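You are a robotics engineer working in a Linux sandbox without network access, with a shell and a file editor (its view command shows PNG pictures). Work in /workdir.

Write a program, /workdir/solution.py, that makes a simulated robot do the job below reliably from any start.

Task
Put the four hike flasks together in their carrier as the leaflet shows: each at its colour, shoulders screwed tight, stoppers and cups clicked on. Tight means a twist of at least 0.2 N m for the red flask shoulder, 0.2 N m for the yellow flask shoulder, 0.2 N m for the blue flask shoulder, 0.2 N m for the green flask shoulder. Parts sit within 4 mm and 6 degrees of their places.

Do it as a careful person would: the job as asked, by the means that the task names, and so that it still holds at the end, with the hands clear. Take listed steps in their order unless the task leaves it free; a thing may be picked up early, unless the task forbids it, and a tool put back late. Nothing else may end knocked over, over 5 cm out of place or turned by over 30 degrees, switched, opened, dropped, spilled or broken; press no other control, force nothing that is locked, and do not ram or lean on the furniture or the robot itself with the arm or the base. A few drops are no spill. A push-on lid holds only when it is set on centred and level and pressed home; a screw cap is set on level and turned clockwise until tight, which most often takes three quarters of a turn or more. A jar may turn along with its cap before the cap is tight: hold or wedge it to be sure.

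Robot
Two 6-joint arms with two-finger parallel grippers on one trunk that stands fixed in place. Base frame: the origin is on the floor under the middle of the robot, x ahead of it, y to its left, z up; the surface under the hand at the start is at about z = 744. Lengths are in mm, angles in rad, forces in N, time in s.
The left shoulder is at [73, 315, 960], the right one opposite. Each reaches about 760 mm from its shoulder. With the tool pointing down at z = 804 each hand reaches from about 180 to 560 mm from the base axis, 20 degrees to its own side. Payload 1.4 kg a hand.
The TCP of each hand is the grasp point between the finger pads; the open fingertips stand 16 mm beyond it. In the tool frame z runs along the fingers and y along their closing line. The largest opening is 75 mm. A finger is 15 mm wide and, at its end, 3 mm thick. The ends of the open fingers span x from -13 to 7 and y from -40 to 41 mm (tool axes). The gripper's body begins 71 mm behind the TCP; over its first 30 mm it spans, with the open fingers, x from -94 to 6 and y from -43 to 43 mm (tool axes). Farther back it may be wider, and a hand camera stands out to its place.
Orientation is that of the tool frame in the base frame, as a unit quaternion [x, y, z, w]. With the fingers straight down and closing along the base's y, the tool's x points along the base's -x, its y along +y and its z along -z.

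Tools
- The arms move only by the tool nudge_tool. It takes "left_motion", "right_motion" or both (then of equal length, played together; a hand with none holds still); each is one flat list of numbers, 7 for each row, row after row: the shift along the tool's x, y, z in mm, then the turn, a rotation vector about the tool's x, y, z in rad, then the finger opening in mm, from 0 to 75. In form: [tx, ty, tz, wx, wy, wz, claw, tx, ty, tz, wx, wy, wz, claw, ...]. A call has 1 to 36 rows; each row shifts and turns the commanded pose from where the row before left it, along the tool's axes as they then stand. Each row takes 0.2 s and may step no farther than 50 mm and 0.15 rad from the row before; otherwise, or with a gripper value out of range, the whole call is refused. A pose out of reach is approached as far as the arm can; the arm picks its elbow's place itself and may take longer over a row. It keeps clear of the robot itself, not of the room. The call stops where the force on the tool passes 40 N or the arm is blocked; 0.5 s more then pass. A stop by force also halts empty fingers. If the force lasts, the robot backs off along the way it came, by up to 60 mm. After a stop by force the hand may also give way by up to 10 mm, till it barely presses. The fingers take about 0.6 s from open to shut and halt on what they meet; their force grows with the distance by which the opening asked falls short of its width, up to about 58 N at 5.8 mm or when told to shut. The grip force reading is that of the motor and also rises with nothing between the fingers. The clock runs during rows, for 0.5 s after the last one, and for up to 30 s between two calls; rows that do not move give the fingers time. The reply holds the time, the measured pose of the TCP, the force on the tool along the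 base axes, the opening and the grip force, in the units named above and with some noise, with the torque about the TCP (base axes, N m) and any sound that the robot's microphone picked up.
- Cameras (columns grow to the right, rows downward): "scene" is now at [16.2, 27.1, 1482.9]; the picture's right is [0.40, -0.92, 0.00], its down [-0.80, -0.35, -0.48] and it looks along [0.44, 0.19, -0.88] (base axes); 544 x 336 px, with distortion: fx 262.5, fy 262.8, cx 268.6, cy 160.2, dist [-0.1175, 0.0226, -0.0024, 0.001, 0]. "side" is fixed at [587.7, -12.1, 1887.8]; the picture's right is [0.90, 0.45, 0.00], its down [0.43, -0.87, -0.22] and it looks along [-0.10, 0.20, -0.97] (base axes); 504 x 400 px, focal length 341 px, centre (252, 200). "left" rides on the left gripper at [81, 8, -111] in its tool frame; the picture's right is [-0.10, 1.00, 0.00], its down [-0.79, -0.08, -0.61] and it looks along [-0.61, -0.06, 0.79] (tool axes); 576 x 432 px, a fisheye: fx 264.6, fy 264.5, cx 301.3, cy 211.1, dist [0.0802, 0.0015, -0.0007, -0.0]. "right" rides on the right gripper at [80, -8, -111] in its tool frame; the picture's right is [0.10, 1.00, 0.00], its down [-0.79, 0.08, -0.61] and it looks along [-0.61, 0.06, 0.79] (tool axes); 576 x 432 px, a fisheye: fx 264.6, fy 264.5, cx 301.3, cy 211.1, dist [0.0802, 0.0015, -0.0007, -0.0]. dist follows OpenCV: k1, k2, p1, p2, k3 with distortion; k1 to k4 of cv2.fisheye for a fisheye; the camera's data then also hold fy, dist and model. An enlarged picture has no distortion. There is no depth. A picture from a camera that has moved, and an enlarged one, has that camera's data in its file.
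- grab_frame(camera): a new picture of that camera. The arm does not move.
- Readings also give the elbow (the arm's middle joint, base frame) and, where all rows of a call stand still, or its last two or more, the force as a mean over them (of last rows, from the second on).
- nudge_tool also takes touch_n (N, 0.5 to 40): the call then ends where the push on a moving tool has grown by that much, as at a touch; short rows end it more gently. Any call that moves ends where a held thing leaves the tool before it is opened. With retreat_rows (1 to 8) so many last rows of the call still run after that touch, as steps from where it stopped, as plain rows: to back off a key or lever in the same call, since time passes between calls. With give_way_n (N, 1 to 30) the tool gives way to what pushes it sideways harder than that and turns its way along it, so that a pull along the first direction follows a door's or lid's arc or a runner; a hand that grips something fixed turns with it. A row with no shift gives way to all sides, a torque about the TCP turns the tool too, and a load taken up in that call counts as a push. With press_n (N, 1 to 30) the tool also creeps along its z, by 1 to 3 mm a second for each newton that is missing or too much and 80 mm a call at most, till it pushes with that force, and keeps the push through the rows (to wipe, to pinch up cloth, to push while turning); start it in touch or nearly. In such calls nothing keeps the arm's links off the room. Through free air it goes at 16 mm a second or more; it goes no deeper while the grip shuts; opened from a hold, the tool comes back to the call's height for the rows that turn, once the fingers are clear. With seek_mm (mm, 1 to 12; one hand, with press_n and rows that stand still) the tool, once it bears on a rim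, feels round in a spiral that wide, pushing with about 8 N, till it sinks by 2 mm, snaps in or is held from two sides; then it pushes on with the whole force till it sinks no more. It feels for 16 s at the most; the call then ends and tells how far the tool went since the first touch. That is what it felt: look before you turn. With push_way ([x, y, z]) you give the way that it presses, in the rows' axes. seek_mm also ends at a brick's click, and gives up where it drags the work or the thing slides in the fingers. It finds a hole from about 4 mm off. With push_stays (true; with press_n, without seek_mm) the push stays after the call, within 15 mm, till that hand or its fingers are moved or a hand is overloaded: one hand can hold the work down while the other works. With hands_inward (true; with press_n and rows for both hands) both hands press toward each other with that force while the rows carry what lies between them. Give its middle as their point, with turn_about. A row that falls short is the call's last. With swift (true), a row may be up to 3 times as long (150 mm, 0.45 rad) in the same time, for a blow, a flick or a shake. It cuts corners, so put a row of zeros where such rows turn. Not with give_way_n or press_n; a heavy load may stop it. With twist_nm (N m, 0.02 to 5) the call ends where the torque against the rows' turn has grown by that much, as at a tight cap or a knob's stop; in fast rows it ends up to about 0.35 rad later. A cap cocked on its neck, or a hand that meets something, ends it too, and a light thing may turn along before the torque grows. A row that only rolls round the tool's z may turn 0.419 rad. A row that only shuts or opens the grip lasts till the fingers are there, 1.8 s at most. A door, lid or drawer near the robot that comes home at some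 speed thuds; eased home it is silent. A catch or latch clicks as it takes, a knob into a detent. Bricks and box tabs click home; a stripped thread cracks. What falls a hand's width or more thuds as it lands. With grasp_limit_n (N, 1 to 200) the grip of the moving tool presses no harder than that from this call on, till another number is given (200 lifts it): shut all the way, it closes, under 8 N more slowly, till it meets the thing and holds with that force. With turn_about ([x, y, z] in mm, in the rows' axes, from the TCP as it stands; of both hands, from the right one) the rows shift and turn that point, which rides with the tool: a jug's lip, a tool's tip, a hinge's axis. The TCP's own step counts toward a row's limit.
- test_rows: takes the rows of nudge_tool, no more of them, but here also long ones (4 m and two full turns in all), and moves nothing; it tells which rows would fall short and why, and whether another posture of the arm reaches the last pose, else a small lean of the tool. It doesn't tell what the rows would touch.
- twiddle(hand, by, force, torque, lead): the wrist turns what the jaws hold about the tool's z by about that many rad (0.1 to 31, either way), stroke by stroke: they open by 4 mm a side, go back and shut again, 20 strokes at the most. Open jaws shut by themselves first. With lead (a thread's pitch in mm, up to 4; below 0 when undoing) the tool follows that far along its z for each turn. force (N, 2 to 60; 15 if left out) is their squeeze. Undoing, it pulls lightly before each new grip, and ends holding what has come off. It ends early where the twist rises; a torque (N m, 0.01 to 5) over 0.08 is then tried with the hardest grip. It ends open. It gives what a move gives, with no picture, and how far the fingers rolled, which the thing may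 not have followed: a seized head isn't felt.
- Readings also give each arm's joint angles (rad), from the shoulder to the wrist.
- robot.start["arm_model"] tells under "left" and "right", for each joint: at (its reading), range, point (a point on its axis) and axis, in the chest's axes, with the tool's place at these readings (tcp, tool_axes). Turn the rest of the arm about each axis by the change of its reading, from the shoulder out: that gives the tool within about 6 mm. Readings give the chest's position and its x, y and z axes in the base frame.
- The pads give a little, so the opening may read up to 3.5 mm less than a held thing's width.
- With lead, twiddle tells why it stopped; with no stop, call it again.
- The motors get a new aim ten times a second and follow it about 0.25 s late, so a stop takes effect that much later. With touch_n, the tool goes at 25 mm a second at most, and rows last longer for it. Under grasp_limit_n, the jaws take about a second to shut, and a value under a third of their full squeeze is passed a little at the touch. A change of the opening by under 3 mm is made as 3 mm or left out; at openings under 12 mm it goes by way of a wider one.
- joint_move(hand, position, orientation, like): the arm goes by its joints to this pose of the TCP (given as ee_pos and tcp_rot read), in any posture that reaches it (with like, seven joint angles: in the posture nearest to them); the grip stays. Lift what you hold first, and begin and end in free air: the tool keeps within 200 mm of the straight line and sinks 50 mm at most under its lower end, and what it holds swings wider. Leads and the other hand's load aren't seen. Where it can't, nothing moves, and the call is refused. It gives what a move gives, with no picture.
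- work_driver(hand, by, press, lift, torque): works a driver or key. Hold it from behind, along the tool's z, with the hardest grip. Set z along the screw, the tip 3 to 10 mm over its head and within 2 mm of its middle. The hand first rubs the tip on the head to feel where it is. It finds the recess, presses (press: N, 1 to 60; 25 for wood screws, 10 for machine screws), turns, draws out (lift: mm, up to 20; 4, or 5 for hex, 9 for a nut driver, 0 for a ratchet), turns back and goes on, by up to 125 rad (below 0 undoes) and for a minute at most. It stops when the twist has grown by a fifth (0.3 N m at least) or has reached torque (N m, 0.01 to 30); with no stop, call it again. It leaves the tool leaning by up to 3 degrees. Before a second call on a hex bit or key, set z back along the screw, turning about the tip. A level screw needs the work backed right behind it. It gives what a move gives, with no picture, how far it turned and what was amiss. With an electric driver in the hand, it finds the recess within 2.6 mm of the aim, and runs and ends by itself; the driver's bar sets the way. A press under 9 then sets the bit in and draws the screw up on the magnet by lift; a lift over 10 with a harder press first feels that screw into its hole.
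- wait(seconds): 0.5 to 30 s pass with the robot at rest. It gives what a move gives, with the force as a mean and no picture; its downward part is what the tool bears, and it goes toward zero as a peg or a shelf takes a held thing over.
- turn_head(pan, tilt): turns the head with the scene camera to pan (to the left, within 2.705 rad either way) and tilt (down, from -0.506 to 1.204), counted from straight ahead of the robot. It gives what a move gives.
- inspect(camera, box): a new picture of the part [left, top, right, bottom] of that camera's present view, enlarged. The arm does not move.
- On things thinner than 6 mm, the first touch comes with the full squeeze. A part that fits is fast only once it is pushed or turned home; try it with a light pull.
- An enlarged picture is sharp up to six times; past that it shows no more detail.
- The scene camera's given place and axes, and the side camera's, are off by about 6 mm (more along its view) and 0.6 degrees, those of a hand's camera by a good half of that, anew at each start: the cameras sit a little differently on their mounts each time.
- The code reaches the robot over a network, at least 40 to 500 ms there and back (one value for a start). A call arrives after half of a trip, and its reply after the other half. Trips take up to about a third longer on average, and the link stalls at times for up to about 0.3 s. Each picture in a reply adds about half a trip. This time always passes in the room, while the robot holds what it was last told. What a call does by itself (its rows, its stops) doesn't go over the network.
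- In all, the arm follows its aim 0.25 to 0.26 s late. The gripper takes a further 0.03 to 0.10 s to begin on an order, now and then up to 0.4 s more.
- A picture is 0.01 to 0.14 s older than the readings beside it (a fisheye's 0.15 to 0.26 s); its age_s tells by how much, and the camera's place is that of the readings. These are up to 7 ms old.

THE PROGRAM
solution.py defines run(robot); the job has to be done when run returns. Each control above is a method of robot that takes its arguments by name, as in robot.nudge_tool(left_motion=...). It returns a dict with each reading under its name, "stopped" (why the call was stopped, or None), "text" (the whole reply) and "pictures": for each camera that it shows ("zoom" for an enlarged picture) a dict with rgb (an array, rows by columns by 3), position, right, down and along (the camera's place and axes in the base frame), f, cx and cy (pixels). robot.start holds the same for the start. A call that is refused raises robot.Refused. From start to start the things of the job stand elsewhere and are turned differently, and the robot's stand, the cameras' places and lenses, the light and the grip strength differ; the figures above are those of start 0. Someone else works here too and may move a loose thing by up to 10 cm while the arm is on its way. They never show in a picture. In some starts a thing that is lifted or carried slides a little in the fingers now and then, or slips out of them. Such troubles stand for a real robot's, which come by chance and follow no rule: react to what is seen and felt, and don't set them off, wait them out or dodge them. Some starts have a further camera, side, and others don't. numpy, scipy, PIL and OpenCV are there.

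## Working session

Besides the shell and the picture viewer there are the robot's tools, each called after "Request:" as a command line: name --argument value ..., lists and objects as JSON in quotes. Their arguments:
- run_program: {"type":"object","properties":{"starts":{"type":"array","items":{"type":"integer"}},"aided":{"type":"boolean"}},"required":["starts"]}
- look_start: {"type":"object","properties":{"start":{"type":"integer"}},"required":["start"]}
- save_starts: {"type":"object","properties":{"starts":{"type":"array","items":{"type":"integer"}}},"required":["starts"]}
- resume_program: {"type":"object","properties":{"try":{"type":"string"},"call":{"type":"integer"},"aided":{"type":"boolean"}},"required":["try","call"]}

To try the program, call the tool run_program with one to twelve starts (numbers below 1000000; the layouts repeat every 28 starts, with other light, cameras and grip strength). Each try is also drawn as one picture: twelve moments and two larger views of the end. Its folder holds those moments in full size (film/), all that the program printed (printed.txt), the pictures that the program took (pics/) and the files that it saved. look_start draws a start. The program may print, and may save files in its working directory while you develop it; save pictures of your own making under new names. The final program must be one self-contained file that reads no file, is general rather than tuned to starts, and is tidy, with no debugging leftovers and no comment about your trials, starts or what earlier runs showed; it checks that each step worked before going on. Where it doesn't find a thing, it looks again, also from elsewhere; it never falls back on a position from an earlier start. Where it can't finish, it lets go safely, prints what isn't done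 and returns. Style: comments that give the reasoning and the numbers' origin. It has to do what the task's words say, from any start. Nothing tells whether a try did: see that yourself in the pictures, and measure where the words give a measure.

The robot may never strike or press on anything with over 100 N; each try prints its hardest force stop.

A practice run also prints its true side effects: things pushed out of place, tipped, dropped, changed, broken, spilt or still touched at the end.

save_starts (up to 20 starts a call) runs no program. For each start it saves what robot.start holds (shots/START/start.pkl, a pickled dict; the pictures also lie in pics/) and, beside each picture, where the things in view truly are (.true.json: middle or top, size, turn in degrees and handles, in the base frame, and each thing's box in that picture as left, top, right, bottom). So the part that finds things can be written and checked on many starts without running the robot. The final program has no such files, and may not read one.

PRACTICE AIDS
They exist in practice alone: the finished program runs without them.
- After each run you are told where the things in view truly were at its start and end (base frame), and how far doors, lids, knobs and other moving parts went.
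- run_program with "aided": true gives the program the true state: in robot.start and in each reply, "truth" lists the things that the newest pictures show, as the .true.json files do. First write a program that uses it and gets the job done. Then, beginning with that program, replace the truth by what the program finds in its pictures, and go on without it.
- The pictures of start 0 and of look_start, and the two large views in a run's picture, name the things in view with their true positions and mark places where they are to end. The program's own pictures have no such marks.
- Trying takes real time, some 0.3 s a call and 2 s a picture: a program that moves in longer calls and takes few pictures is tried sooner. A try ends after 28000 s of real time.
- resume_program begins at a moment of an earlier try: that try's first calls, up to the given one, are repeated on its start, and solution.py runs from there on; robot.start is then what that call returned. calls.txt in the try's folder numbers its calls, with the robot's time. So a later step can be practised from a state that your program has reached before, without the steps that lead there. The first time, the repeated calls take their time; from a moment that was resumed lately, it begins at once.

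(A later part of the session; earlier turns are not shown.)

```bash
cd /workdir && cat src/e_arm.py src/f_plan.py
```

```text
# ---------------------------------------------------------------------------- moving an arm

# Measured on the arms: each joint is a spring toward its aim, and dry friction leaves it short
# of that aim by an angle that hardly depends on anything but the way it came.
STIFFNESS = np.array([80, 80, 80, 10, 10, 10]) * 1e3   # N mm per rad
FRICTION = np.array([5.3, 17, 19, 18, 11.5, 11.3]) * 1e-3
SHAKE = FRICTION * (1, 1, -1, 1, 1, 1)  # with these signs all joints slide, but the TCP hardly moves
ROW_SHIFT, ROW_TURN, ROWS_PER_CALL = 47.0, 0.14, 36     # just within what nudge_tool takes
OPEN = 75.0
PAD = np.array([-1.0, 0.0, 9.0])  # where parts are held: at any tilt the fingers end 8 mm lower


class Mishap(Exception):
    """A step did not work out. It can be tried again after a new look."""


def step_between(pose, goal):
    """The shift and turn from one pose to another, in the axes of the first."""
    step = inverse(pose) @ goal
    return np.r_[step[:3, 3], rotation_vector(step[:3, :3])]


def in_rows(step):
    return max(np.linalg.norm(step[:3]) / ROW_SHIFT, np.linalg.norm(step[3:]) / ROW_TURN)


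class Arm:
    """Steers one arm by its joints, making up for their friction and softness."""

    def __init__(self, rig, hand):
        self.rig, self.hand, self.side = rig, hand, hand.side
        self.aim, self.opening, self.parked = None, OPEN, False
        self.sag = np.zeros(6)  # how far the joints hang from their aim, friction apart

    def stuck(self, reason):
        self.aim, self.sag = None, np.zeros(6)
        self.hand.snags.append(self.hand.pose())
        return Mishap(f"the {self.side} arm {reason}")

    def anchor(self):
        """Rows count from the robot's aim, which it does not tell: so give it a known one."""
        self.aim = np.clip(self.hand.q + self.sag, JOINT_MIN, JOINT_MAX)
        pose = forward(self.side, self.aim)[0]
        self.rig.call("joint_move", hand=self.side, position=pose[:3, 3].tolist(),
                      orientation=Rotation.from_matrix(pose[:3, :3]).as_quat().tolist())

    def play(self, aims, **options):
        """Send the joints through these aims, a row for each unless that is too far."""
        if self.aim is None:
            self.anchor()
        rows, waiting = [], list(np.clip(aims, JOINT_MIN, JOINT_MAX))
        while waiting:
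            step = step_between(forward(self.side, self.aim)[0], forward(self.side, waiting[0])[0])
            if in_rows(step) > 1:
                waiting.insert(0, self.aim + (waiting[0] - self.aim) / np.ceil(in_rows(step)))
            else:
                rows.append([*step, self.opening])
                self.aim = waiting.pop(0)
        for first in range(0, len(rows), ROWS_PER_CALL):
            options[self.side + "_motion"] = np.ravel(rows[first:first + ROWS_PER_CALL]).tolist()
            reply = self.rig.call("nudge_tool", **options)
            if reply["stopped"]:
                raise self.stuck(reply["stopped"])
            if "would meet" in reply["text"]:
                raise self.stuck("would meet the robot")

    def timed(self, path, speed):
        """Rows along a path of joint angles, easing in and out. Speed is a share of the most."""
        poses = [forward(self.side, q)[0] for q in path]
        run = np.cumsum([0] + [in_rows(step_between(*pair)) + 1e-9
                               for pair in zip(poses, poses[1:])])
        count = int(run[-1] * np.pi / 2 / speed) + 2
        at = run[-1] * (1 - np.cos(np.linspace(0, np.pi, count + 1))) / 2
        return np.array([np.interp(at, run, angles) for angles in np.transpose(path)]).T

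    def joints_for(self, pose):
        q, room = self.hand.joints_for(pose)
        if room < -0.03:
            raise Mishap(f"the {self.side} arm does not reach {pose[:3, 3].round()}")
        return q

    def lead(self, q, force):
        """How far the aim must lead the joints for the pads to push straight down."""
        truly = q + self.hand.error()
        pads = carry(forward(self.side, truly)[0], PAD)
        return self.sag - force * jacobian(self.side, truly, pads)[2] / STIFFNESS

    def follow(self, path, speed=0.9, force=0):
        """Move along the path, aiming ahead of each joint by its friction."""
        rows = self.timed([self.hand.q, *path], speed)
        ways = np.clip(np.diff(rows, axis=0) / 2e-4, -1, 1)
        aims = [q + self.lead(q, force) + way * FRICTION for q, way in zip(rows[1:], ways)]
        self.play(aims if force else aims + aims[-1:] * 2)

    def line(self, goal, speed=0.3):
        start = self.hand.pose()
        step = step_between(start, goal)
        self.follow([self.joints_for(start @ frame(rotation(part[3:]), part[:3]))
                     for part in np.linspace(step / 6, step, 6)], speed)

    def shake(self, goal, rows=0, strength=1.9):
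        """Shift the aim to the goal in so many rows while shaking the joints loose. The shaking
        then dies away, which leaves them where springs and load balance, as if without friction."""
        start = self.hand.q + self.sag if self.aim is None else self.aim
        aims = [*np.linspace(start, goal, rows + 1)[1:], *[goal] * 12]
        sizes = [strength] * rows + list(np.linspace(strength, 0.6, 12))
        self.play([aim + size * SHAKE * (-1) ** ((i - rows) // 2 % 2)
                   for i, (aim, size) in enumerate(zip(aims, sizes))] + [goal] * 2)

    def settle(self, pose, sideways, height):
        """Come to rest at the pose, within these tolerances if that can be done."""
        q = self.joints_for(pose)
        for share in (0.9, 0.7, 0.5, 0.5, 0.5, 0.5):
            self.shake(q + self.sag)
            self.sag = np.clip(self.sag + share * (q - self.hand.q), -2 * FRICTION, 2 * FRICTION)
            if self.is_at(pose, sideways, height):
                return
        if not self.is_at(pose, sideways + 2.5, height + 2.5):
            raise self.stuck(f"does not get to {pose[:3, 3].round()}")

    def is_at(self, pose, sideways, height):
        miss = pose[:3, 3] - self.hand.pose()[:3, 3]
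        return np.linalg.norm(miss[:2]) < sideways and abs(miss[2]) < height

    def push(self, force, strength=1.0):
        """Push straight down from where the hand is."""
        self.shake(self.hand.q + self.lead(self.hand.q, force), 2, strength)

    def relax(self):
        """Take all push and twist off, so that the hand does not jump when it lets go."""
        rest = self.hand.q + self.sag
        self.play(np.linspace(rest if self.aim is None else self.aim, rest, 4)[[1, 2, 3, 3]])

    def fingers(self, opening):
        self.opening = opening
        self.play([self.hand.q + self.sag if self.aim is None else self.aim] * 4)

    def back_out(self):
        """Open a little and draw straight up; by plain rows if the arm cannot be steered here."""
        self.opening = min(self.hand.width + 20, OPEN) if self.opening == 0 else self.opening
        try:
            self.fingers(self.opening)
            self.line(shifted(self.hand.pose(), 40 * UP))
        except Mishap:
            rows = [[*rise * self.hand.pose()[2, :3], 0, 0, 0, self.opening]
                    for rise in [0] * 4 + [8] * 5]
            self.aim = None
            self.rig.call("nudge_tool", **{self.side + "_motion": np.ravel(rows).tolist()})


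class Rig:
    """The robot, with the world kept up to date on all that it reads."""

    def __init__(self, robot):
        self.robot, self.world, self.heard = robot, World(), ""
        self.arms = [Arm(self, self.world.hands[side]) for side in ("right", "left")]
        self.take(robot.start)

    def take(self, reply):
        self.reply = reply
        for side, hand in self.world.hands.items():
            turn = Rotation.from_quat(reply[side + "_tcp_rot"]).as_matrix()
            # The pose is read more finely than the joint angles, so they are taken from it.
            hand.read(backward(side, frame(turn, reply[side + "_ee_pos"]))[0],
                      reply[side + "_width"])

    def call(self, control, **arguments):
        try:
            reply = getattr(self.robot, control)(**arguments)
        except self.robot.Refused as refusal:
            for arm in self.arms:
                arm.aim = None
            raise Mishap(f"the robot refused {control}: {refusal}") from refusal
        self.heard += "".join(line for line in reply["text"].splitlines() if "heard" in line)
        if "left_ee_pos" in reply:
            self.take(reply)
        return reply

    def go(self, arm, goal):
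        path = Room(arm.hand, max(arm.opening, arm.hand.width)).route(arm.hand.q, goal)
        arm.aim, arm.parked = None, False  # over many rows the aim drifts, so anchor it anew
        arm.follow(path)
        if not arm.is_at(arm.hand.pose_at(goal), 20, 30):
            raise arm.stuck("fell short of its goal")

    def park(self, arm):
        if not arm.parked:
            self.go(arm, PARKED[arm.side])
            arm.parked = True

    def travel(self, arm, pose):
        """Bring a hand to a pose in free air. The other arm makes way first."""
        for other in self.arms:
            if other is not arm:
                self.park(other)
        self.go(arm, arm.joints_for(pose))


# ---------------------------------------------------------------------------- planning

# The leaflet's steps. The pads hold a part at the height grip, give or take the leeway; a fallen
# one may also be taken at the spare heights. Its foot meets the flask at the height mouth, comes
# to rest at rest and ends at seat, all counted from the floor of the well. At about this tilt
# the hand sees both the part and its seat.
Step = namedtuple("Step", "grip leeway spare mouth rest seat tilt")
STEPS = {
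    "case": Step(98, 6, (25, 62), 33, 0, 0, 0.5),
    "liner": Step(137, 3, (25, 65, 105), 125.5, 5, 5, 0.5),
    "shoulder": Step(14.5, 2, (7,), 151, 119, 113, 0.3),
    "stopper": Step(27.5, 2, (20,), 154, 139, 137, 0.4),
    "cup": Step(30, 5, (14,), 169, 132, 130, 0.4),
}
HOVER = 10.0     # a part is lined up this far over the mouth,
ARRIVE = 35.0    # after it was carried to this height over it
HEADINGS = np.radians(np.arange(-180, 180, 10))
SPINS = np.array([frame(about(2, heading)) for heading in HEADINGS])
HOPELESS = 30.0  # the cost from which a move is not tried


def opening_for(part):
    return min(2 * part.shape.radius + 24, OPEN)


def grip_at(height, tilt):
    """The tool's pose in the axes of the part that it holds."""
    return tool_pose(height * UP, 0, tilt) @ frame(place=-PAD)


def pinched(tool, place):
    """The point of a part's axis that is between the pads, in the part's axes."""
    return carry(inverse(place) @ tool, PAD) * UP


def holding(place, grip, like):
    """The tool's pose for this grip on a round part at this place, heading like another pose."""
    heading = bearing(place[:3, :3].T @ like[:3, 1]) - bearing(grip[:3, 1])
    return place @ frame(about(2, heading)) @ grip


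def extent(shape, way):
    """How far a round shape reaches from its origin in this direction of its own axes."""
    return np.max(shape.profile @ (np.linalg.norm(way[:2]), way[2]))


def stance(shape, heading, lean):
    """A round shape's pose on the table, with its middle over the origin."""
    turn = about(2, heading) @ about(1, lean)
    return frame(turn, [*(-turn @ shape.middle)[:2], extent(shape, -turn[2])])


def stands(place):
    return place[2, 2] > 0.97


def backed_off(tool, shape, place):
    """The tool drawn off the part, as nearly upward as its pads can slide, and a little back."""
    way = unit(UP - tool[2, 1] * tool[:3, 1])
    clear = (place[:3, 3] - carry(tool, PAD)) @ way + extent(shape, way @ place[:3, :3]) + 30
    return shifted(tool, (clear + 25 * tool[:3, 2] @ way) * way - 25 * tool[:3, 2])


def hand_balls(opening):
    """Balls (x, y, z, radius) in tool axes that cover fingers, body, motor and camera."""
    balls = [(x, sign * (opening + thick) / 2, z, thick / 2) for sign in (-1, 1)
             for z, back, thick in ((14, -7, 4), (4, -15, 5.5), (-10, -24, 6.5), (-24, -38, 11),
                                    (-40, -64, 18), (-56, -93, 24))
             for x in np.linspace(back + thick / 2, 7 - thick / 2, 3 - back // 40)]
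    balls += box((-78, -44, -10), (-28, 0, 28), [-84], [19])
    return np.array(balls + [(-44, 0, -115, 31), (-44, 0, -145, 31), (15, 0, -120, 16),
                             (48, 0, -124, 16), (83, 0, -120, 23)])


class Room:
    """What an arm has to keep clear of, as things stand now."""

    def __init__(self, hand, opening, but=()):
        world, self.hand, self.balls = hand.world, hand, hand_balls(opening)
        self.tips = np.array(box((-7, 7), (-opening / 2 - 3, opening / 2 + 3), [16]))
        self.floor, self.solids = world.table.pose()[2, 3], []
        for thing in world.known():
            if thing in but:
                continue
            if thing.parent is hand:
                skin = np.vstack([circle(thing.shape.radius, z, np.arange(0, 6.2, 0.63))[0]
                                  for z in np.linspace(0, thing.shape.height, 5)])
                skin = carry(inverse(hand.pose()) @ thing.pose(), skin)
                self.balls = np.vstack([self.balls, np.pad(skin, ((0, 0), (0, 1)))])
            else:
                self.solids.append((thing.shape, inverse(thing.pose())))
        self.radii = np.r_[self.balls[:, 3], 36, 42, 45, 42, 42]

    def gaps(self, postures):
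        """For each posture, the arm's distance from each solid, the table and the plate."""
        centres = []
        for q in postures:
            tool, axes, (*_, elbow, fourth, wrist, _) = forward(self.hand.side,
                                                                q + self.hand.error())
            centres.append(np.vstack([carry(tool, self.balls[:, :3]), wrist, wrist - 63 * axes[4],
                                      np.linspace(fourth, elbow, 5)[:3]]))
        centres = np.array(centres) + self.hand.shift()
        gaps = [shape.distance(carry(back, centres)) for shape, back in self.solids]
        # Fingertips may come close to the table, as the soft arm makes a touch harmless.
        gaps.append(centres[..., 2] - self.floor + 6 * (self.radii < 4))
        # The robot keeps off its plate by its readings, which are up to 15 mm off at the camera.
        gaps.append(PLATE.distance(centres) - 15)
        return np.min(gaps - self.radii, axis=2).T

    def lift(self, tool):
        """How far a hand that leans has to be raised for its lower finger to clear the table."""
        return max(self.floor + 1 - carry(tool, self.tips)[:, 2].min(), 0)

    def costs(self, shape, place, grip, rise):
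        """How bad each heading is for taking or leaving a part at a place, by way of this rise:
        for being near things, the joints' limits or a snag, and for a twisted or leaning hand."""
        costs, postures = np.full(len(HEADINGS), np.inf), []
        for i, tool in enumerate(place @ SPINS @ grip):
            if tool[2, 2] > 0 or abs(tool[2, 1]) > 0.8 or self.lift(tool) > 7:
                continue
            tool = shifted(tool, self.lift(tool) * UP)
            q, room = self.hand.joints_for(tool)
            if room > 0:
                others, rooms = zip(self.hand.joints_for(shifted(tool, rise * UP)),
                                    self.hand.joints_for(backed_off(tool, shape, place)))
                if min(rooms) > 0:
                    costs[i] = (0.12 / (min(room, *rooms) + 0.02) + q[4] ** 2 + 0.15 * q[5] ** 2
                                + 12 * tool[2, 1] ** 2)
                    costs[i] += 3 * sum(in_rows(step_between(tool, snag)) < 2
                                        for snag in self.hand.snags)
                    postures += [q, *others]
        if postures:
            gaps = self.gaps(postures).reshape(len(postures) // 3, 3, -1).min(axis=1)
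            costs[costs < np.inf] += nearness(gaps)
        return np.where(costs < HOPELESS, costs, np.inf)

    def route(self, start, goal):
        """A short and clear path of joint angles: up and in, across, out and down."""
        def corners(q):
            pose, plane = self.hand.pose_at(q), about(2, q[0])
            return np.clip([self.hand.joints_for(shifted(pose, plane @ (-back, 0, up)))[0]
                            for up in (0, 50, 110, 190) for back in (0, 70, 160)],
                           JOINT_MIN + 0.03, JOINT_MAX - 0.03)

        def length(a, b):
            return np.linalg.norm((a - b) * (1, 1, 0.8, 0.5, 0.4, 0.3))

        def leg(a, b):
            return np.linspace(a, b, int(length(a, b) / 0.05) + 2)

        def ends(q):
            return [(c, length(q, c), self.gaps(leg(q, c)).min(axis=0)) for c in corners(q)]

        def cost(way, gaps):
            return 0.8 * way + nearness(gaps - 10)  # a moving arm strays by some 10 mm

        choices = [(a, b, out + length(a, b) + down, np.minimum(first, last))
                   for (a, out, first), (b, down, last) in box(ends(start), ends(goal))]
        best, path = np.inf, None
        for a, b, way, gaps in sorted(choices, key=lambda choice: cost(*choice[2:])):
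            if cost(way, gaps) > best - 0.05:
                break
            total = cost(way, np.minimum(gaps, self.gaps(leg(a, b)).min(axis=0)))
            if total < best:
                best, path = total, [*leg(start, a), *leg(a, b), *leg(b, goal)]
        if best > cost(0, self.gaps([start, goal]).min(axis=0)) + HOPELESS:
            raise Mishap(f"the {self.hand.side} arm has no clear way")
        return path


def nearness(gaps):
    """A cost for gaps under 50 mm: 1 for one of 10 mm, and hopeless at a touch."""
    return np.linalg.norm(12 / np.clip(gaps, 0.3, 50) - 12 / 50 + np.maximum(-gaps, 0), axis=-1)


def best_stroke(costs):
    """The cost and the two end headings of the best span for screwing stroke by stroke."""
    spans = [(costs[i:j + 1].max() + 2.5 / (HEADINGS[j] - HEADINGS[i]), HEADINGS[j], HEADINGS[i])
             for i in range(len(costs)) for j in range(i + 2, min(i + 14, len(costs)))]
    return min(spans)


# The arm takes the part with this grip and about this pose of the tool, and brings it to the
# place: its seat, or else a spot on the table from which it can be taken better.
Move = namedtuple("Move", "cost arm part grip tool place final", defaults=[None] * 6)


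class Planner:
    """Chooses arm, grip and way for a part. The same tilt of the hand has to do at both ends of
    a move, but as all parts are round, the headings are free."""

    def __init__(self, arms, part, flask):
        self.arms, self.part, self.flask, self.step = arms, part, flask, STEPS[part.kind]
        self.goals = [(flask.place(self.step.seat), 0)]  # places, with the cost from there on
        self.known_costs = {}

    def leaving(self, arm, grip, place, final):
        """The cost of leaving the part at the place, and the tool's pose for it."""
        room = Room(arm.hand, opening_for(self.part), [self.part, *self.flask.parts * final])
        costs = room.costs(self.part.shape, place, grip,
                           ARRIVE + final * (self.step.mouth - self.step.seat))
        cost, heading = costs.min(), HEADINGS[costs.argmin()]
        if final and self.part.kind == "shoulder":
            cost, *ends = best_stroke(costs)
            heading = np.mean(ends)
        cost += final * 15 * (np.arctan2(grip[0, 2], -grip[2, 2]) - self.step.tilt) ** 2
        return cost, place @ frame(about(2, heading)) @ grip

    def takings(self, place):
        """The ways to take the part from this place, best first, as moves without a goal."""
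        step, shape, moves = self.step, self.part.shape, []
        grips = (box([step.grip], np.arange(0.1, 1.45, 0.1)) if stands(place)
                 else box([step.grip, *step.spare], np.arange(-3.1, 3.15, 0.15)))
        for arm in self.arms:
            room = Room(arm.hand, opening_for(self.part), [self.part])
            for height, tilt in grips:
                grip = grip_at(height, tilt)
                if min(shape.distance(carry(grip, room.balls[:, :3])) - room.balls[:, 3]) > 4:
                    costs = room.costs(shape, place, grip, ARRIVE)
                    tool = place @ SPINS[costs.argmin()] @ grip
                    cost = costs.min() + 3 * (np.arccos(-tool[2, 2]) - step.tilt) ** 2
                    moves.append(Move(cost, arm, self.part, grip, tool, final=height == step.grip))
        return sorted([move for move in moves if move.cost < np.inf], key=lambda move: move.cost)

    def best_move(self, takings):
        """The best of these takings, each with the best of the goals."""
        best = Move(np.inf)
        for (i, (place, onward)), move in box(enumerate(self.goals), takings):
            if move.cost + onward < best.cost and (move.final or i):
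                key = i, move.arm, move.grip.tobytes()
                if key not in self.known_costs:
                    self.known_costs[key] = self.leaving(move.arm, move.grip, place, i == 0)[0]
                cost = move.cost + self.known_costs[key] + onward
                if cost < best.cost:
                    best = move._replace(cost=cost, place=place, final=i == 0)
        return best

    def next_move(self, standing=(), lying=()):
        """The best first move. If the seat is hard to get to at once, the part may first stand at
        one of these places, and before that lie at one. Each stop costs 3 in itself."""
        takings = self.takings(self.part.pose())
        best = self.best_move(takings)
        for places, least in ((standing, 6), (lying, 14)):
            if takings and best.cost > takings[0].cost + least:
                self.goals += [(place, self.best_move(self.takings(place)).cost + 3)
                               for place in places]
                best = self.best_move(takings)
        return best
```

```bash
cd /workdir && cat src/g_sight.py; cat dev/hooks.py
```

```text
# ---------------------------------------------------------------------------- looking

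# Postures in which the arms are high, and out of the head's view and of each other's way.
PARKED = {"left": np.array([1.9, 0.15, 1.45, 1.0, 0, 0]),
          "right": np.array([-0.6, 0, 1.6, 1.2, 0, 0])}
# Poses (place, heading, tilt) from which the hand cameras overlook the table. All joints differ
# among them, which tells the joints' errors apart.
LOOKOUTS = {
    "right": [((400, -50, 1020), 1.2, 0.6), ((300, 50, 990), 0.1, 0.45),
              ((350, -20, 980), 0.9, 0.2), ((520, -110, 980), 0.9, 0.5),
              ((330, -250, 1000), 0.2, 0.6)],
    "left": [((330, 400, 990), -0.5, 0.45), ((330, 60, 1000), 0.3, 0.5),
             ((360, 250, 980), 0, 0.15), ((400, 300, 1040), 0.1, 0.7),
             ((490, 500, 975), -0.4, 0.5), ((280, 560, 990), 0.7, 0.4)],
}
HEAD_PANS = (0.35, -0.15, 0.8)  # from the first, the head sees all that the arms can reach


def shows(matches, thing):
    """Whether the thing, or one that rides on it, is seen in its place."""
    return any(match.good and other.rides_on(thing) for other, match in matches.items())


class Sight:
    """Keeps the world in step with what the cameras see."""

    def __init__(self, rig):
        self.rig, self.world = rig, rig.world
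        self.calibrated = set()  # the cameras whose pose has been found
        self.doubted = set()     # the things that a hand did not find in their place

    def picture(self, camera, part=None):
        reply = (self.rig.call("inspect", camera=camera, box=[int(edge) for edge in part])
                 if part is not None else self.rig.call("grab_frame", camera=camera))
        return next(iter(reply["pictures"].values()))

    def review(self, picture, camera):
        """Fit all known things to the picture, those first that tell most about the camera."""
        world, matches = self.world, {}
        eye = camera.pose()[:3, 3]
        for thing in sorted(world.known(), key=lambda thing: (
                thing is not world.carrier, thing is world.leaflet,
                np.linalg.norm(thing.middle() - eye) / thing.shape.reach)):
            matches[thing] = match = world.match(picture, camera, thing)
            if match.good:
                match.accept()
                self.calibrated.add(camera)
            elif camera not in self.calibrated:
                break
        return matches

    def look(self, arm):
        """Look through a hand's camera. Gives the picture and each thing's match with it."""
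        hand, picture = arm.hand, Picture(self.picture(arm.side))
        if not hand.camera.parent:
            mount = inverse(forward(arm.side, hand.q)[0]) @ picture.pose_read
            hand.camera.attach(hand, hand.pose() @ mount, HAND_MOUNT)
        for thing in self.world.known():
            if thing.parent in (self.world.table, self.world.carrier):
                thing.loosen(0.15)
        return picture, self.review(picture, hand.camera)

    def tour(self):
        """Look from all lookouts, and forget the parts that these views speak against."""
        views, evidence = [], Counter()
        for arm in self.rig.arms:
            for lookout in LOOKOUTS[arm.side]:
                self.rig.travel(arm, tool_pose(*lookout))
                picture, matches = self.look(arm)
                fingers = self.world.match(picture, arm.hand.camera, arm.hand.gripper)
                if fingers.good and arm.opening == OPEN:
                    fingers.accept()
                if arm.hand.camera in self.calibrated:
                    views.append(View(picture, arm.hand.camera))
                    evidence.update({thing: match.evidence for thing, match in matches.items()})
        for part in self.world.parts:
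            if part.parent is self.world.table and evidence[part] < -0.2:
                part.parent = None
        return views

    def overview(self, pan):
        """The head's view of the table, from 3 x 3 enlargements: a stopper is 10 px wide in one."""
        for arm in self.rig.arms:
            self.rig.park(arm)
        self.rig.call("turn_head", pan=pan, tilt=1.0)
        size = np.tile(self.rig.robot.start["pictures"]["scene"]["rgb"].shape[1::-1], 2)
        picture = Picture(stitch([
            self.picture("scene", np.clip((i, j, i + 1, j + 1) * size / 3 + (-2, -2, 2, 2), 0, size))
            for i, j in box(range(3), range(3))]))
        self.world.head.attach(None, picture.pose_read, HEAD_MOUNT)
        self.calibrated.add(self.world.head)
        while self.doubted:
            self.doubted.pop().parent = None
        for thing, match in self.review(picture, self.world.head).items():
            moved = match.visible and not match.good if thing is self.world.carrier else match.gone
            if moved and thing.parent is self.world.table:
                thing.parent = None
        return picture

    def search(self, picture, camera, things, cells):
        """Search the cells for these things, standing upright. The carrier may be turned any
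        way, and the leaflet faces the robot."""
        turns = {"carrier": np.arange(0, 2 * np.pi, 0.06), "leaflet": np.arange(-0.5, 0.5, 0.025)}
        for name, like in itertools.groupby(things, key=str):
            stances = [frame(about(2, turn)) for turn in turns.get(name, [0])]
            self.world.search(picture, camera, list(like), stances, cells)

    def lost(self):
        """The parts whose place is not known, the tall ones first, as they may hide others."""
        return sorted([part for part in self.world.parts if not part.parent],
                      key=lambda part: -part.shape.height)

    def search_standing(self, picture):
        world = self.world
        # The search takes long for a thing that may be turned, so begin in the likeliest area.
        for cells in (cells_around(WORK_MIDDLE, 200), ALL_CELLS):
            if not world.carrier.parent:
                self.search(picture, world.head, [world.carrier], cells)
        if world.carrier.parent:
            if not world.leaflet.parent:
                behind = world.carrier.middle() + (200, 0, 0)
                self.search(picture, world.head, [world.leaflet], cells_around(behind, 150))
            self.search(picture, world.head, self.lost(), ALL_CELLS)

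    def search_fallen(self, view, views):
        """Search one view for the lost parts, in any pose on the table or on the carrier."""
        world = self.world
        for part in self.lost():
            poses = []
            for height, cells, count in ((0, ALL_CELLS, 7),
                                         (30, cells_around(world.carrier.middle(), 180), 11)):
                stances = [shifted(stance(part.shape, *lean), height * UP) for lean in
                           [(0, 0), (0, np.pi), *box(HEADINGS[::2], [np.pi / 2])]]
                for pose in world.scan(view.picture, view, part, stances, cells):
                    if len(poses) < count and not any(
                            np.allclose(pose[:3, 2:] * (40, 1), other[:3, 2:] * (40, 1), atol=20)
                            for other in poses):
                        poses.append(pose)
            world.search_freely(part, poses, sorted(views, key=lambda other: other is not view))

    def find_lost(self, seats):
        """Look for all things whose place is not known, from ever more views. The function
        seats gives a part's poses in the flasks that it may have fallen into."""
        world, views = self.world, []
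        for pan in HEAD_PANS:
            picture = self.overview(pan)
            if world.carrier.parent and not self.lost():
                return
            self.search_standing(picture)
            if world.carrier.parent:
                fresh = [View(picture, world.head)] + ([] if views else self.tour())
                views += fresh
                for part in self.lost():
                    world.search_freely(part, seats(part), views, nested=True)
                for view in fresh:
                    self.search_fallen(view, views)
                if not self.lost():
                    return

    def confirm_carrier(self, arm):
        """Make sure that the carrier is where it should be. A hand that is tilted far out does
        not see what is below it; then it draws back to look, high over all things."""
        carrier, here, base = self.world.carrier, arm.hand.q, ARM_BASE[arm.side]
        if not shows(self.look(arm)[1], carrier):
            heading = bearing(carrier.middle() - base)
            self.rig.travel(arm, tool_pose(base + about(2, heading) @ (320, 0, 100), heading, 0.4))
            self.confirm(arm, carrier)
            self.rig.go(arm, here)

    def confirm(self, arm, thing):
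        """Make sure that the thing is where the hand is about to work on it."""
        world, before = self.world, thing.middle()
        thing.loosen(3)
        picture, matches = self.look(arm)
        there = shows(matches, thing)
        for other, match in matches.items():
            if other.parent is world.table and other is not world.leaflet and (
                    match.gone or (other is thing and not there)):
                # Someone may have moved it, by up to 100 mm. If it is not found, the arms
                # still keep clear of its old place.
                old = other.pose()
                self.search(picture, arm.hand.camera, [other], cells_around(other.middle(), 110))
                if not other.parent:
                    other.put(world.table, old, FIXED)
                    self.doubted.add(other)
                elif other is thing:
                    there = True
        if not there or np.linalg.norm(thing.middle() - before) > 12:
            raise Mishap(f"the {thing} is no longer where it was")




# ===== dev hooks
import pickle,time,builtins,os
np.set_printoptions(precision=1,suppress=True,linewidth=200)
_F=open('log.txt','w'); _S=dict(job=None,truth=None,n=0,pic=0,mishaps=0,t0=time.time(),last={}); _SNAP=[]
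def _log(*a):
    r=_S['job'].rig.reply if _S['job'] else {'t':0}
    builtins.print('%d/%.0f'%(_S['n'],r['t']),*a,file=_F,flush=True)
def print(*a):
    _log(*a)
    if str(a[0]).startswith('Mishap'):
        _S['mishaps']+=1
        if _S['mishaps']>MAXMIS: raise SystemError('too many mishaps')
def _true(th):
    c=[t for t in _S['truth'] or [] if t['name'].endswith(th.kind) and (th.colour not in COLOURS or t['name'].startswith(th.colour))]
    if not c: return None
    t=min(c,key=lambda t:np.linalg.norm(t['centre']-th.middle()))
    return t if th.kind!='stopper' or np.linalg.norm(t['centre']-th.middle())<25 else None
def _err(th):
    t=_true(th)
    return '%s est%s %s tilt %.1f'%(th,th.middle().round(),'err%s'%(th.middle()-t['centre']) if t else '',np.degrees(np.arccos(min(1,th.pose()[2,2]))))+('/%s'%t['tilt'] if t else '')
def _wrap(cls,name,before=None,after=None):
    f=getattr(cls,name)
    def g(*a,**k):
        if before: before(*a,**k)
        r=f(*a,**k)
        if after: after(r,*a,**k)
        return r
    setattr(cls,name,g)
def _call(r,rig,control,**k):
    _S['n']+=1
    if r.get('truth'):
        _S['truth']=r['truth']; busy=_S.get('part')
        for i,t in enumerate(r['truth']):
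            key=(i,t['name']); o=_S['last'].get(key)
            if o is not None and np.linalg.norm(np.subtract(o,t['centre']))>4 and not (busy and t['name'].endswith(busy.kind) and (busy.colour=='grey' or t['name'].startswith(busy.colour)) and isinstance(busy.parent,Hand)): _log('  TRUE MOVE',key,o,'->',t['centre'],t['tilt'])
            _S['last'][key]=t['centre']
    x=[l for l in r['text'].split('\n') if l and not l.startswith(tuple(a+b for a in('left_','right_') for b in('ee_pos','tcp_rot','wrist_force','torque','width','grip_force','joint','elbow'))+('chest','head','t:','left joints','right joints','left_mean','right_mean'))]
    if x and control not in('grab_frame','inspect','wait') and not all('mean' in l or 'so far' in l for l in x): _log('  TEXT',control,x,*([r[a+'_wrist_force'] for a in('left','right')] if r.get('stopped') else []))
_wrap(Rig,'call',after=_call)
_wrap(Job,'__init__',after=lambda r,j,*a:_S.update(job=j))
def _review(M,sight,pic,cam):
    im=pic.rgb[...,::-1].copy(); w=sight.world
    for th,m in M.items():
        o=m.outline
        if m.visible and len(o.pixels):
            for u,v in o.pixels: im[int(round(v)),int(round(u))]=(255,255,255) if m.good else (0,255,255)
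            cv2.putText(im,'%.0f'%(100*m.score),tuple(o.pixels.mean(0).astype(int)),0,.35,(255,255,0),1)
    cv2.putText(im,str(_S['n']),(4,14),0,.5,(255,255,255),1); cv2.imwrite('v%04d.jpg'%_S['n'],im,[1,90])
    _SNAP.append(dict(n=_S['n'],cam=cam.pose(),data={k:v for k,v in pic.data.items() if k!='rgb'},table=w.table.pose()[2,3],things=[(t.pose(),type(t.parent).__name__) for t in [w.carrier,w.leaflet]+w.parts],hands={s:(h.q,h.error(),h.shift(),h.width) for s,h in w.hands.items()},truth=_S['truth'],side=cam.parent and cam.parent.side))
    _log('  look %d/%d'%(sum(m.good for m in M.values()),sum(m.visible for m in M.values())),*['%s:%.2f%s'%(t,m.score,'GONE'*int(m.gone)) for t,m in M.items() if m.gone or isinstance(t.parent,Hand)],*[_err(t) for t in M if t is _S.get('part')])
_wrap(Sight,'review',after=_review)
def _move(j,m,f): _S['part']=m.part; _S['flask']=f; _log('MOVE',m.part,'->',f.colour if m.final else m.place[:3,3],m.arm.side,'tilt %.1f cost %.1f'%(np.arccos(-m.tool[2,2]),m.cost),'real %.0f'%(time.time()-_S['t0']))
def _rel(part,f):
    t=_true(part); c=_true(f.carrier)
    if not t or not c: return ''
    w=np.array(c['centre'])-20*UP+about(2,np.radians(c['yaw']))@WELLS[f.colour]
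    if f.parts: w[:2]=_true(f.parts[0])['centre'][:2]
    return 'TRUE rel well %s tilt %s'%(np.array(t['centre'])-part.shape.middle-w,t['tilt'])
_wrap(Job,'carry_out',before=_move,after=lambda r,j,m,f:_log('DONE',m.part,_rel(m.part,f) if m.final else _err(m.part)))
_wrap(Job,'close_on',after=lambda r,j,a,p:_log('  closed',a.hand.width,'pad in part',carry(inverse(p.pose())@a.hand.pose(),PAD),_err(p)))
_wrap(Job,'line_up',after=lambda r,j,a,p,*k:_log('  lined',p.kind,_rel(p,_S['flask'])))
_wrap(Job,'insert',after=lambda r,j,a,p,f:_log('  inserted',np.round(f.miss(p),1),_rel(p,f)))
_wrap(Arm,'settle',before=lambda *a:_S.update(n0=_S['n']),after=lambda r,a,p,*k:_log('  settle x%d'%(_S['n']-_S['n0']),a.hand.pose()[:3,3]-p[:3,3],(a.sag*1e3).round()))
_wrap(Arm,'push',after=lambda r,a,f,*k,**kk:k or _log('  push',f,np.round(_S['flask'].miss(_S['part']),1),_rel(_S['part'],_S['flask'])))
def _tw(r,j,a,*k):
    j.sight.picture(a.side); T={t['name']:t for t in _S['truth']}; c=_S['flask'].colour
    if c+' flask shoulder' in T:
        x,y,z=T[c+' flask shoulder'],T[c+' flask case'],T['flask carrier']; _log('   rel',(x['yaw']-y['yaw'])%360,'case',y['yaw'],y['tilt'],'carrier',z['centre'],z['yaw'],z['tilt'],j.rig.reply[a.side+'_wrist_force'],j.rig.reply[a.side+'_torque'])
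def _acc(m):
    if isinstance(m.thing.parent,Hand) and m.thing.kind!='gripper' and m.spread[3:,3:].trace()>.008: _log('  SLID',m.thing,np.round(m.moved[:3],1),np.degrees(m.moved[3:]),round(m.score,2))
_wrap(Match,'accept',before=_acc)
_wrap(World,'search_freely',after=lambda r,w,p,poses,v,**k:(p.parent or not k) and _log('  FREE',len(poses),k,_err(p) if p.parent else '%s not found'%p))
def only(*cs): _wrap(Job,'__init__',after=lambda r,j,*a:setattr(j,'flasks',[f for f in j.flasks if f.colour in cs]))
def _bodies(j):
    w=j.world; return [w.table,w.head,w.carrier,w.leaflet]+w.parts+[b for h in w.hands.values() for b in(h,h.camera,h.gripper)]
def _save(j,*a):
    B=_bodies(j); ix=lambda b:B.index(b) if b else None
    pickle.dump(dict(n=_S['n'],x=j.world.state,P=j.world.covariance,B=[(ix(b.parent),b.local,b.pivot) for b in B],F=[[ix(p) for p in f.parts] for f in j.flasks],A=[(a.aim,a.opening,a.parked,a.sag) for a in j.rig.arms],C=[ix(c) for c in j.sight.calibrated],E=j.table_edges),open('state%04d.pkl'%_S['n'],'wb'))
def _load(j):
    d=pickle.load(open(RESUME,'rb')); B=_bodies(j); j.world.state,j.world.covariance=d['x'],d['P']; _S['n']=d['n']
    for b,(p,l,v) in zip(B,d['B']): b.parent,b.local,b.pivot=(None if p is None else B[p]),l,v
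    for f,p in zip(j.flasks,d['F']): f.parts=[B[i] for i in p]
    for a,v in zip(j.rig.arms,d['A']): a.aim,a.opening,a.parked,a.sag=v
    j.sight.calibrated={B[i] for i in d['C']}; j.table_edges=d['E']
_wrap(Job,'choose',before=_save)
RESUME=None; _survey=Job.survey
Job.survey=lambda j,e:_load(j) if RESUME else _survey(j,e)
def upto(kind):
    def b(j,k,e):
        if list(STEPS).index(k)>list(STEPS).index(kind): raise SystemError('enough')
    _wrap(Job,'fit_one',before=b)
def drops(**chance):
    "dev only: open the fingers in mid-travel"
    seen=set(); rnd=[]
    def arm_it(j,arm,part,flask,place,final):
        if not rnd: rnd.append(np.random.default_rng(int(abs(sum(j.rig.robot.start['left_ee_pos'])+7*sum(j.rig.robot.start['right_ee_pos']))*10)+SEED))
        if part not in seen:
            seen.add(part)
            if rnd[0].random()<chance.get(part.kind,0): _S['drop']=(arm.side+'_motion',rnd[0].uniform(.15,.6))
    _wrap(Job,'carry_to',before=arm_it)
    f=Rig.call
    def call(rig,control,**k):
        d=_S.get('drop')
        if d and d[0] in k:
            _S['drop']=None; R=np.reshape(k[d[0]],(-1,7)); n=int(len(R)*d[1]); R=R[:n+2]; R[n:,6]=75; k[d[0]]=R.ravel().tolist()
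            r=f(rig,control,**k); _log('  FORCED DROP',_S['part'],_S['part'].middle()); return dict(r,stopped='dropped it')
        return f(rig,control,**k)
    Rig.call=call
SEED=0
_run=run
def run(robot):
    try: _run(robot)
    except SystemError as e: builtins.print(e)
    finally:
        pickle.dump(_SNAP,open('snap.pkl','wb')); j=_S['job']
        builtins.print([len(f.parts) for f in j.flasks],'mishaps',_S['mishaps'],'real %.0f'%(time.time()-_S['t0']))
```

```bash
cd /workdir && cat src/h_job.py
```

```text
# ---------------------------------------------------------------------------- the job

IN_HAND = np.array([1.0, 0.4, 1.0, 0.006, 0.012, 0.006])  # doubt of a part just taken (tool axes)
SLIDE = np.array([4.0, 0.4, 4.0, 0.01, 0.1, 0.01])        # of one that has slid in the fingers
IN_FLASK = np.array([0.5, 0.5, 0.3, 0.003, 0.003, 0])     # and of one that sits in its flask
TIGHT = 0.28     # N m: the 0.2 that are asked for, and twice the scatter of the reading
THREAD = 13.0    # rad from setting a shoulder on till it begins to get tight, slip included
LIGHT_PUSH, HARD_PUSH = 8, 28  # N on a shoulder while it runs down, and to tighten it
SEATED = 2.5     # mm that a part may be off its seat: the 4 that are allowed, less the doubt


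class Flask:
    """A well of the carrier, with the parts that are done in it."""

    def __init__(self, world, colour):
        self.carrier, self.colour, self.parts = world.carrier, colour, []

    def due(self):
        """The kind of part that comes next."""
        return [*STEPS, None][len(self.parts)]

    def place(self, height):
        """An upright pose this far above the well's floor, on the case's axis if that is in."""
        point = carry(self.carrier.pose(), WELLS[self.colour] + height * UP)
        if self.parts:
            point[:2] = carry(self.parts[0].pose(), height * UP)[:2]
        return frame(place=point)

    def miss(self, part):
        """How far the part's foot is beside its seat, and how far above it."""
        miss = part.pose()[:3, 3] - self.place(STEPS[part.kind].seat)[:3, 3]
        return np.linalg.norm(miss[:2]), miss[2]

    def height_of(self, part):
        return STEPS[part.kind].seat + self.miss(part)[1]

    def holder(self):
        """What the next part rides on. A case has some play in its well, and takes all along."""
        return self.parts[0] if self.parts else self.carrier

    def has_in_mouth(self, part):
        """Whether the part is set in or on, but not yet done."""
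        return (bool(part.parent) and part.kind == self.due() and stands(part.pose())
                and self.miss(part)[0] < 10 and self.height_of(part) < STEPS[part.kind].rest + 8)

    def loosen(self):
        self.holder().loosen(1 if self.parts else 0)

    def centre(self, part, height, doubt):
        """The part is in the mouth, which centres it, at a height that is in doubt."""
        place = self.place(max(height, STEPS[part.kind].seat))
        part.put(self.holder(), place, IN_FLASK + (0, 0, doubt, 0, 0, 0))
        self.loosen()

    def add(self, part):
        self.centre(part, STEPS[part.kind].seat, 0)
        self.parts.append(part)


class Job:
    """The steps of the work, each with its check."""

    def __init__(self, robot):
        self.rig = Rig(robot)
        self.world, self.sight = self.rig.world, Sight(self.rig)
        self.flasks = [Flask(self.world, colour) for colour in COLOURS]
        self.table_edges = None

    def seats(self, part):
        """Where the part would rest in each flask that is ready for one of its kind."""
        return [flask.place(STEPS[part.kind].rest) for flask in self.flasks
                if flask.due() == part.kind and not any(map(flask.has_in_mouth, self.world.parts))]

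    def survey(self, _):
        self.sight.find_lost(self.seats)
        if not self.world.carrier.parent:
            raise Mishap("the carrier is not to be seen")
        # Between the things that stand on it, there is surely table.
        self.table_edges = ConvexHull([thing.pose()[:2, 3]
                                       for thing in self.world.known()]).equations

    def free_places(self, part, leans, count):
        """Poses for the part at so many points of the table: with much room around them, away
        from the table's edges, and where both arms work well."""
        shape = part.shape
        spots = np.array(box(range(260, 560, 15), range(-250, 660, 15),
                             [self.world.table.pose()[2, 3]]))
        inside = -(spots[:, :2] @ self.table_edges[:, :2].T + self.table_edges[:, 2]).max(axis=1)
        room = np.minimum(self.world.room(spots + 10 * UP, part) - shape.radius, inside + 15)
        merit = np.minimum(room, 70) - 0.12 * np.linalg.norm(spots[:, :2] - (370, 30), axis=1)
        chosen, places = [], []
        for spot in spots[room > 15][np.argsort(-merit[room > 15])]:
            if len(chosen) < count and all(np.linalg.norm(spot - other) > 70 for other in chosen):
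                poses = [shifted(stance(shape, *lean), spot) for lean in leans]
                poses = [pose for pose in poses
                         if self.world.room(part.spine(pose), part).min() > shape.radius + 12]
                chosen += [spot] * bool(poses)
                places += poses
        return places

    def stops(self, part):
        """The places where the part may stand, and those where it may lie, on its way."""
        lying = [] if stands(part.pose()) else box(HEADINGS[::6], [np.pi / 2])
        return self.free_places(part, [(0, 0)], 8), self.free_places(part, lying, 6)

    def holds(self, arm, part):
        """All parts are at least half as wide as their widest place wherever they are held."""
        return arm.opening == 0 and part.shape.radius < arm.hand.width < 2 * part.shape.radius + 4

    def take(self, move):
        """Grip the part where it is."""
        arm, part, leeway = move.arm, move.part, STEPS[move.part.kind].leeway
        arm.opening = opening_for(part)

        def sighted():
            self.sight.confirm(arm, part)
            tool = holding(part.pose(), move.grip, move.tool)
            return shifted(tool, Room(arm.hand, arm.opening).lift(tool) * UP)

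        leeway = leeway if stands(part.pose()) else 2
        self.rig.travel(arm, backed_off(move.tool, part.shape, part.pose()))
        tool = sighted()
        arm.settle(backed_off(tool, part.shape, part.pose()), 3, 3 * leeway + 3)
        arm.line(shifted(tool, 3 * UP))
        arm.settle(tool, 2, leeway)
        tool = sighted()
        if not arm.is_at(tool, 2.5, leeway + 0.5):
            arm.settle(tool, 2, leeway)
        self.close_on(arm, part)

    def close_on(self, arm, part):
        hand = arm.hand
        own, point = inverse(hand.pose()) @ part.pose(), pinched(hand.pose(), part.pose())
        arm.fingers(0)
        if not self.holds(arm, part):
            raise Mishap(f"the fingers closed to {hand.width} mm on the {part}")
        # The pads centre the part between them, and turn it parallel to them.
        turn = np.cross(own[:3, 2], unit(own[:3, 2] * (1, 0, 1)))
        own = twist(np.r_[0, -carry(own, point)[1], 0, turn], carry(own, point)) @ own
        part.attach(hand, hand.pose() @ own, IN_HAND, point)

    def measure_held(self, arm, part):
        """Look how the part sits in the fingers now, as it may have slid. Gives the grip."""
        picture, matches = self.sight.look(arm)
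        if not self.holds(arm, part):
            raise Mishap(f"the {part} has left the fingers")
        unslid = self.world.covariance.copy()
        part.doubt(SLIDE)
        slid = self.world.match(picture, arm.hand.camera, part)
        if slid.good and slid.score > matches[part].score + 0.12:
            slid.accept()
        else:
            self.world.covariance = unslid
        return inverse(part.pose()) @ arm.hand.pose()

    def line_up(self, arm, part, place, like):
        """Bring the held part exactly to the place, which is a function as each look refines it."""
        for _ in range(4):
            grip = self.measure_held(arm, part)
            miss = part.pose()[:3, 3] - place()[:3, 3]
            if np.linalg.norm(miss[:2]) < 1.3 and abs(miss[2]) < 5:
                break
            tool = holding(place(), grip, like)
            if not arm.is_at(tool, 8, 8):
                arm.line(shifted(tool, 4 * UP))
            arm.settle(tool, 1.2, 4.5)
        return grip

    def carry_to(self, arm, part, flask, place, final):
        """Carry the held part to above the place. Gives the tool's pose for leaving it there."""
        grip, step = inverse(part.pose()) @ arm.hand.pose(), STEPS[part.kind]
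        cost, tool = Planner([arm], part, flask).leaving(
            arm, holding(np.eye(4), grip, np.eye(4)), place, final)
        if cost == np.inf:
            raise Mishap(f"the {part} sits awkwardly in the fingers")
        self.rig.travel(arm, shifted(tool, (ARRIVE + final * (step.mouth - step.seat)) * UP))
        part.doubt(IN_HAND * (1, 0, 1, 0, 1, 0))
        return tool

    def let_go(self, arm, part):
        """Open the fingers and draw them back, evenly on both sides of the part."""
        arm.fingers(opening_for(part))
        tool, pose = arm.hand.pose(), part.pose()
        aside = (carry(pose, pinched(tool, pose)) - tool[:3, 3]) @ tool[:3, 1]
        arm.line(backed_off(shifted(tool, aside * tool[:3, 1]), part.shape, pose))

    def set_down(self, arm, part, flask, place):
        tool = self.carry_to(arm, part, flask, place, False)
        grip = self.line_up(arm, part, lambda: shifted(place, HOVER * UP), tool)
        arm.shake(arm.joints_for(holding(shifted(place, -5 * UP), grip, tool)) + arm.sag, 6)
        arm.relax()
        aside = (part.middle() - carry(place, part.shape.middle)) * (1, 1, 0)
        part.put(self.world.table, shifted(place, aside), FIXED)
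        part.loosen(3)
        self.let_go(arm, part)
        self.sight.confirm(arm, part)

    def insert(self, arm, part, flask):
        """Lower the held part into or onto the flask, till it rests there."""
        step = STEPS[part.kind]
        tool = self.carry_to(arm, part, flask, flask.place(step.seat), True)
        flask.loosen()
        self.sight.confirm_carrier(arm)

        def tool_at(height):
            return holding(flask.place(height), grip, tool)

        def sinks(offset):
            entered = step.mouth - 14
            arm.shake(arm.joints_for(shifted(tool_at(entered), offset)) + arm.sag, 10)
            if flask.height_of(part) < step.mouth - 6:
                if entered - step.rest > 20:
                    arm.line(tool_at(step.rest + 10), 0.2)
                arm.shake(arm.joints_for(tool_at(step.rest - 3)) + arm.sag, 8)
                arm.push(4, strength=1.5)
            return flask.height_of(part) < step.rest + 3 or "snap" in self.rig.heard

        # The camera is least sure along its view, so further tries go nearer and farther first.
        ahead, aside = np.cross(tool[:3, 1], UP), tool[:3, 1]
        for offset in (0 * ahead, 3 * ahead, -3 * ahead, 2.5 * aside, -2.5 * aside):
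            grip = self.line_up(arm, part,
                                lambda: shifted(flask.place(step.mouth + HOVER), offset), tool)
            rests = False
            try:
                rests = sinks(offset)
            finally:
                if not rests:  # whatever comes next, the only way out is straight up
                    arm.relax()
                    arm.line(tool_at(step.mouth + HOVER))
            if rests:
                return
        raise Mishap(f"the {part} does not go into the {flask.colour} flask")

    def click_on(self, arm, part):
        """Press ever harder till the part snaps home. Push fits take up to about 25 N."""
        for force in (12, 19, 25, 30, 34):
            if "snap" in self.rig.heard:
                return
            arm.push(force)
        if "snap" not in self.rig.heard:
            raise Mishap(f"the {part} did not click")

    def twist_on(self, arm, axis):
        """The torque that resisted a clockwise turn about this upright axis as the last move
        ended. It is read at once, as the work creeps and so takes it off within a second."""
        reply, lever = self.rig.reply, (arm.hand.pose()[:3, 3] - axis) / 1000
        return reply[arm.side + "_torque"][2] + np.cross(lever, reply[arm.side + "_wrist_force"])[2]

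    def screw(self, arm, part, flask):
        """Turn the shoulder clockwise, stroke by stroke, till it is tight.

        For the last stroke, a hard push wedges the case on the floor of its well. That holds
        about 0.02 N m for each newton, and then slips, so the thread cannot be overdone. The
        arm's own friction is in the torque reading, too: the light strokes tell how much."""
        step = STEPS["shoulder"]
        grip = grip_at(step.grip, np.arctan2(-arm.hand.pose()[2, 0], -arm.hand.pose()[2, 2]))
        room = Room(arm.hand, OPEN, flask.parts)
        _, first, last = best_stroke(room.costs(part.shape, flask.place(step.seat), grip, HOVER))

        def tool_at(heading):
            return flask.place(flask.height_of(part)) @ frame(about(2, heading)) @ grip

        def swing(end, force):
            start = bearing(arm.hand.pose()[:3, 1] @ about(2, end + np.pi / 2)) + end
            arm.follow([arm.joints_for(tool_at(at)) for at in np.linspace(start, end, 13)[1:]],
                       force=force)
            return start - end

        def take_again(heading):
            arm.relax()
            flask.centre(part, flask.height_of(part), 1.5)
            arm.fingers(OPEN)
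            arm.anchor()
            swing(heading, 0)
            self.sight.look(arm)
            arm.settle(tool_at(heading), 2, step.leeway)
            self.close_on(arm, part)

        turned, light = swing(last, LIGHT_PUSH), []
        while turned < 1.6 * THREAD:
            take_again(first)
            turned += swing(last, LIGHT_PUSH)
            light.append(self.twist_on(arm, part.middle()))
            print('stroke', round(turned, 1), round(light[-1], 2), 0, 8, np.round(flask.miss(part), 1))
            if turned > THREAD:
                take_again(min(first, last + 0.7))
                swing(last, HARD_PUSH)
                print('stroke', round(turned, 1), round(self.twist_on(arm, part.middle()), 2), 0, 28, np.round(flask.miss(part), 1))
                if self.twist_on(arm, part.middle()) - np.median(light) > TIGHT:
                    return
        raise Mishap(f"the {part} does not get tight")

    def carry_out(self, move, flask):
        arm, part = move.arm, move.part
        in_mouth = move.final and flask.has_in_mouth(part)
        self.take(move)
        if not in_mouth:
            self.rig.heard = ""
            arm.line(shifted(arm.hand.pose(), ARRIVE * UP))
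            if not move.final:
                return self.set_down(arm, part, flask, move.place)
            self.insert(arm, part, flask)
        try:
            if part.kind == "shoulder":
                self.screw(arm, part, flask)
            elif part.kind in ("stopper", "cup"):
                self.click_on(arm, part)
        finally:
            arm.relax()
            flask.centre(part, flask.height_of(part), 2)
            self.let_go(arm, part)
        match = self.sight.look(arm)[1][part]
        print('end', np.round(flask.miss(part), 1), round(match.score, 2))
        if match.gone:
            part.parent = None
        if match.gone or flask.miss(part)[1] > SEATED:
            raise Mishap(f"the {part} does not sit right")
        flask.add(part)

    def recover(self):
        """Get both hands empty and clear after a mishap."""
        for arm in self.rig.arms:
            for part in self.world.parts:
                if part.parent is arm.hand and not self.holds(arm, part):
                    part.parent = None
                    self.rig.call("wait", seconds=5)  # till it has stopped rolling
                elif part.parent is arm.hand:
                    planner = Planner([arm], part, self.flasks[0])
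                    grip = holding(np.eye(4), inverse(part.pose()) @ arm.hand.pose(), np.eye(4))
                    self.set_down(arm, part, self.flasks[0], min(
                        itertools.chain(*self.stops(part)),
                        key=lambda place: planner.leaving(arm, grip, place, False)[0]))
            if not arm.parked:
                arm.back_out()

    def attempt(self, action, tries):
        """Do something, and after a mishap clear the hands and do it anew. True once it is done."""
        for earlier in range(tries):
            try:
                if earlier:
                    self.recover()
                action(earlier)
                return True
            except Mishap as mishap:
                print(f"Mishap: {mishap}.")
        return False

    def easiest(self, pairs):
        """The easiest move for these pairs of part and flask, and the flask that it is for."""
        best = Move(np.inf), None
        for detours, good_enough in ((False, 9), (True, 12)):
            for part, flask in pairs:
                move = Planner(self.rig.arms, part, flask).next_move(
                    *self.stops(part) if detours else ())
                best = min(best, (move, flask), key=lambda choice: choice[0].cost)
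                if detours and best[0].cost < good_enough:
                    break
            if best[0].cost < good_enough:
                break
        return best

    def choose(self, pairs):
        """What is begun comes first, then what has fallen, as that may be in the way."""
        begun = [(part, flask) for part, flask in pairs if flask.has_in_mouth(part)]
        # Like parts go to the far wells first, so that the arm need not reach over neighbours.
        farthest = max((flask for _, flask in pairs),
                       key=lambda flask: np.linalg.norm(flask.place(0)[:3, 3] - ARM_BASE["left"]))
        pairs = [(part, flask) for part, flask in pairs
                 if part.parent and (part.colour in COLOURS or flask is farthest)]
        fallen = [(part, flask) for part, flask in pairs if not stands(part.pose())]
        for group in (begun, fallen, [pair for pair in pairs if pair not in fallen]):
            move, flask = self.easiest(group)
            if move.cost < np.inf:
                return move, flask
        raise Mishap("none of the parts that are due can be found and reached")

    def fit_one(self, kind, earlier):
        """Give one more of the flasks that are ready for it its part of this kind."""
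        done = [part for flask in self.flasks for part in flask.parts]
        pairs = [(part, flask) for part in self.world.parts for flask in self.flasks
                 if part.kind == kind == flask.due() and part not in done
                 and part.colour in (flask.colour, "grey")]
        if earlier:
            self.sight.find_lost(self.seats)
        for _ in range(6):
            move, flask = self.choose(pairs)
            self.carry_out(move, flask)
            if move.final:
                return
        raise Mishap(f"setting down does not make any {kind} easier to take")

    def stand_clear(self, _):
        """Park the arms, and see that no flask has lost its top."""
        picture = self.sight.overview(HEAD_PANS[0])
        for flask in self.flasks:
            if flask.parts and self.world.match(picture, self.world.head, flask.parts[-1]).gone:
                flask.parts.pop()

    def do(self):
        if self.attempt(self.survey, 3):
            for kind, _ in box(STEPS, self.flasks):
                if not self.attempt(functools.partial(self.fit_one, kind), 7):
                    self.attempt(lambda _: self.recover(), 2)
                    break
        self.attempt(self.stand_clear, 3)


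def run(robot):
    job = Job(robot)
    job.do()
    for flask in job.flasks:
        missing = list(STEPS)[len(flask.parts):]
        print(f"The {flask.colour} flask", "still lacks: " + ", ".join(missing) + "."
              if missing else "is done.")
```

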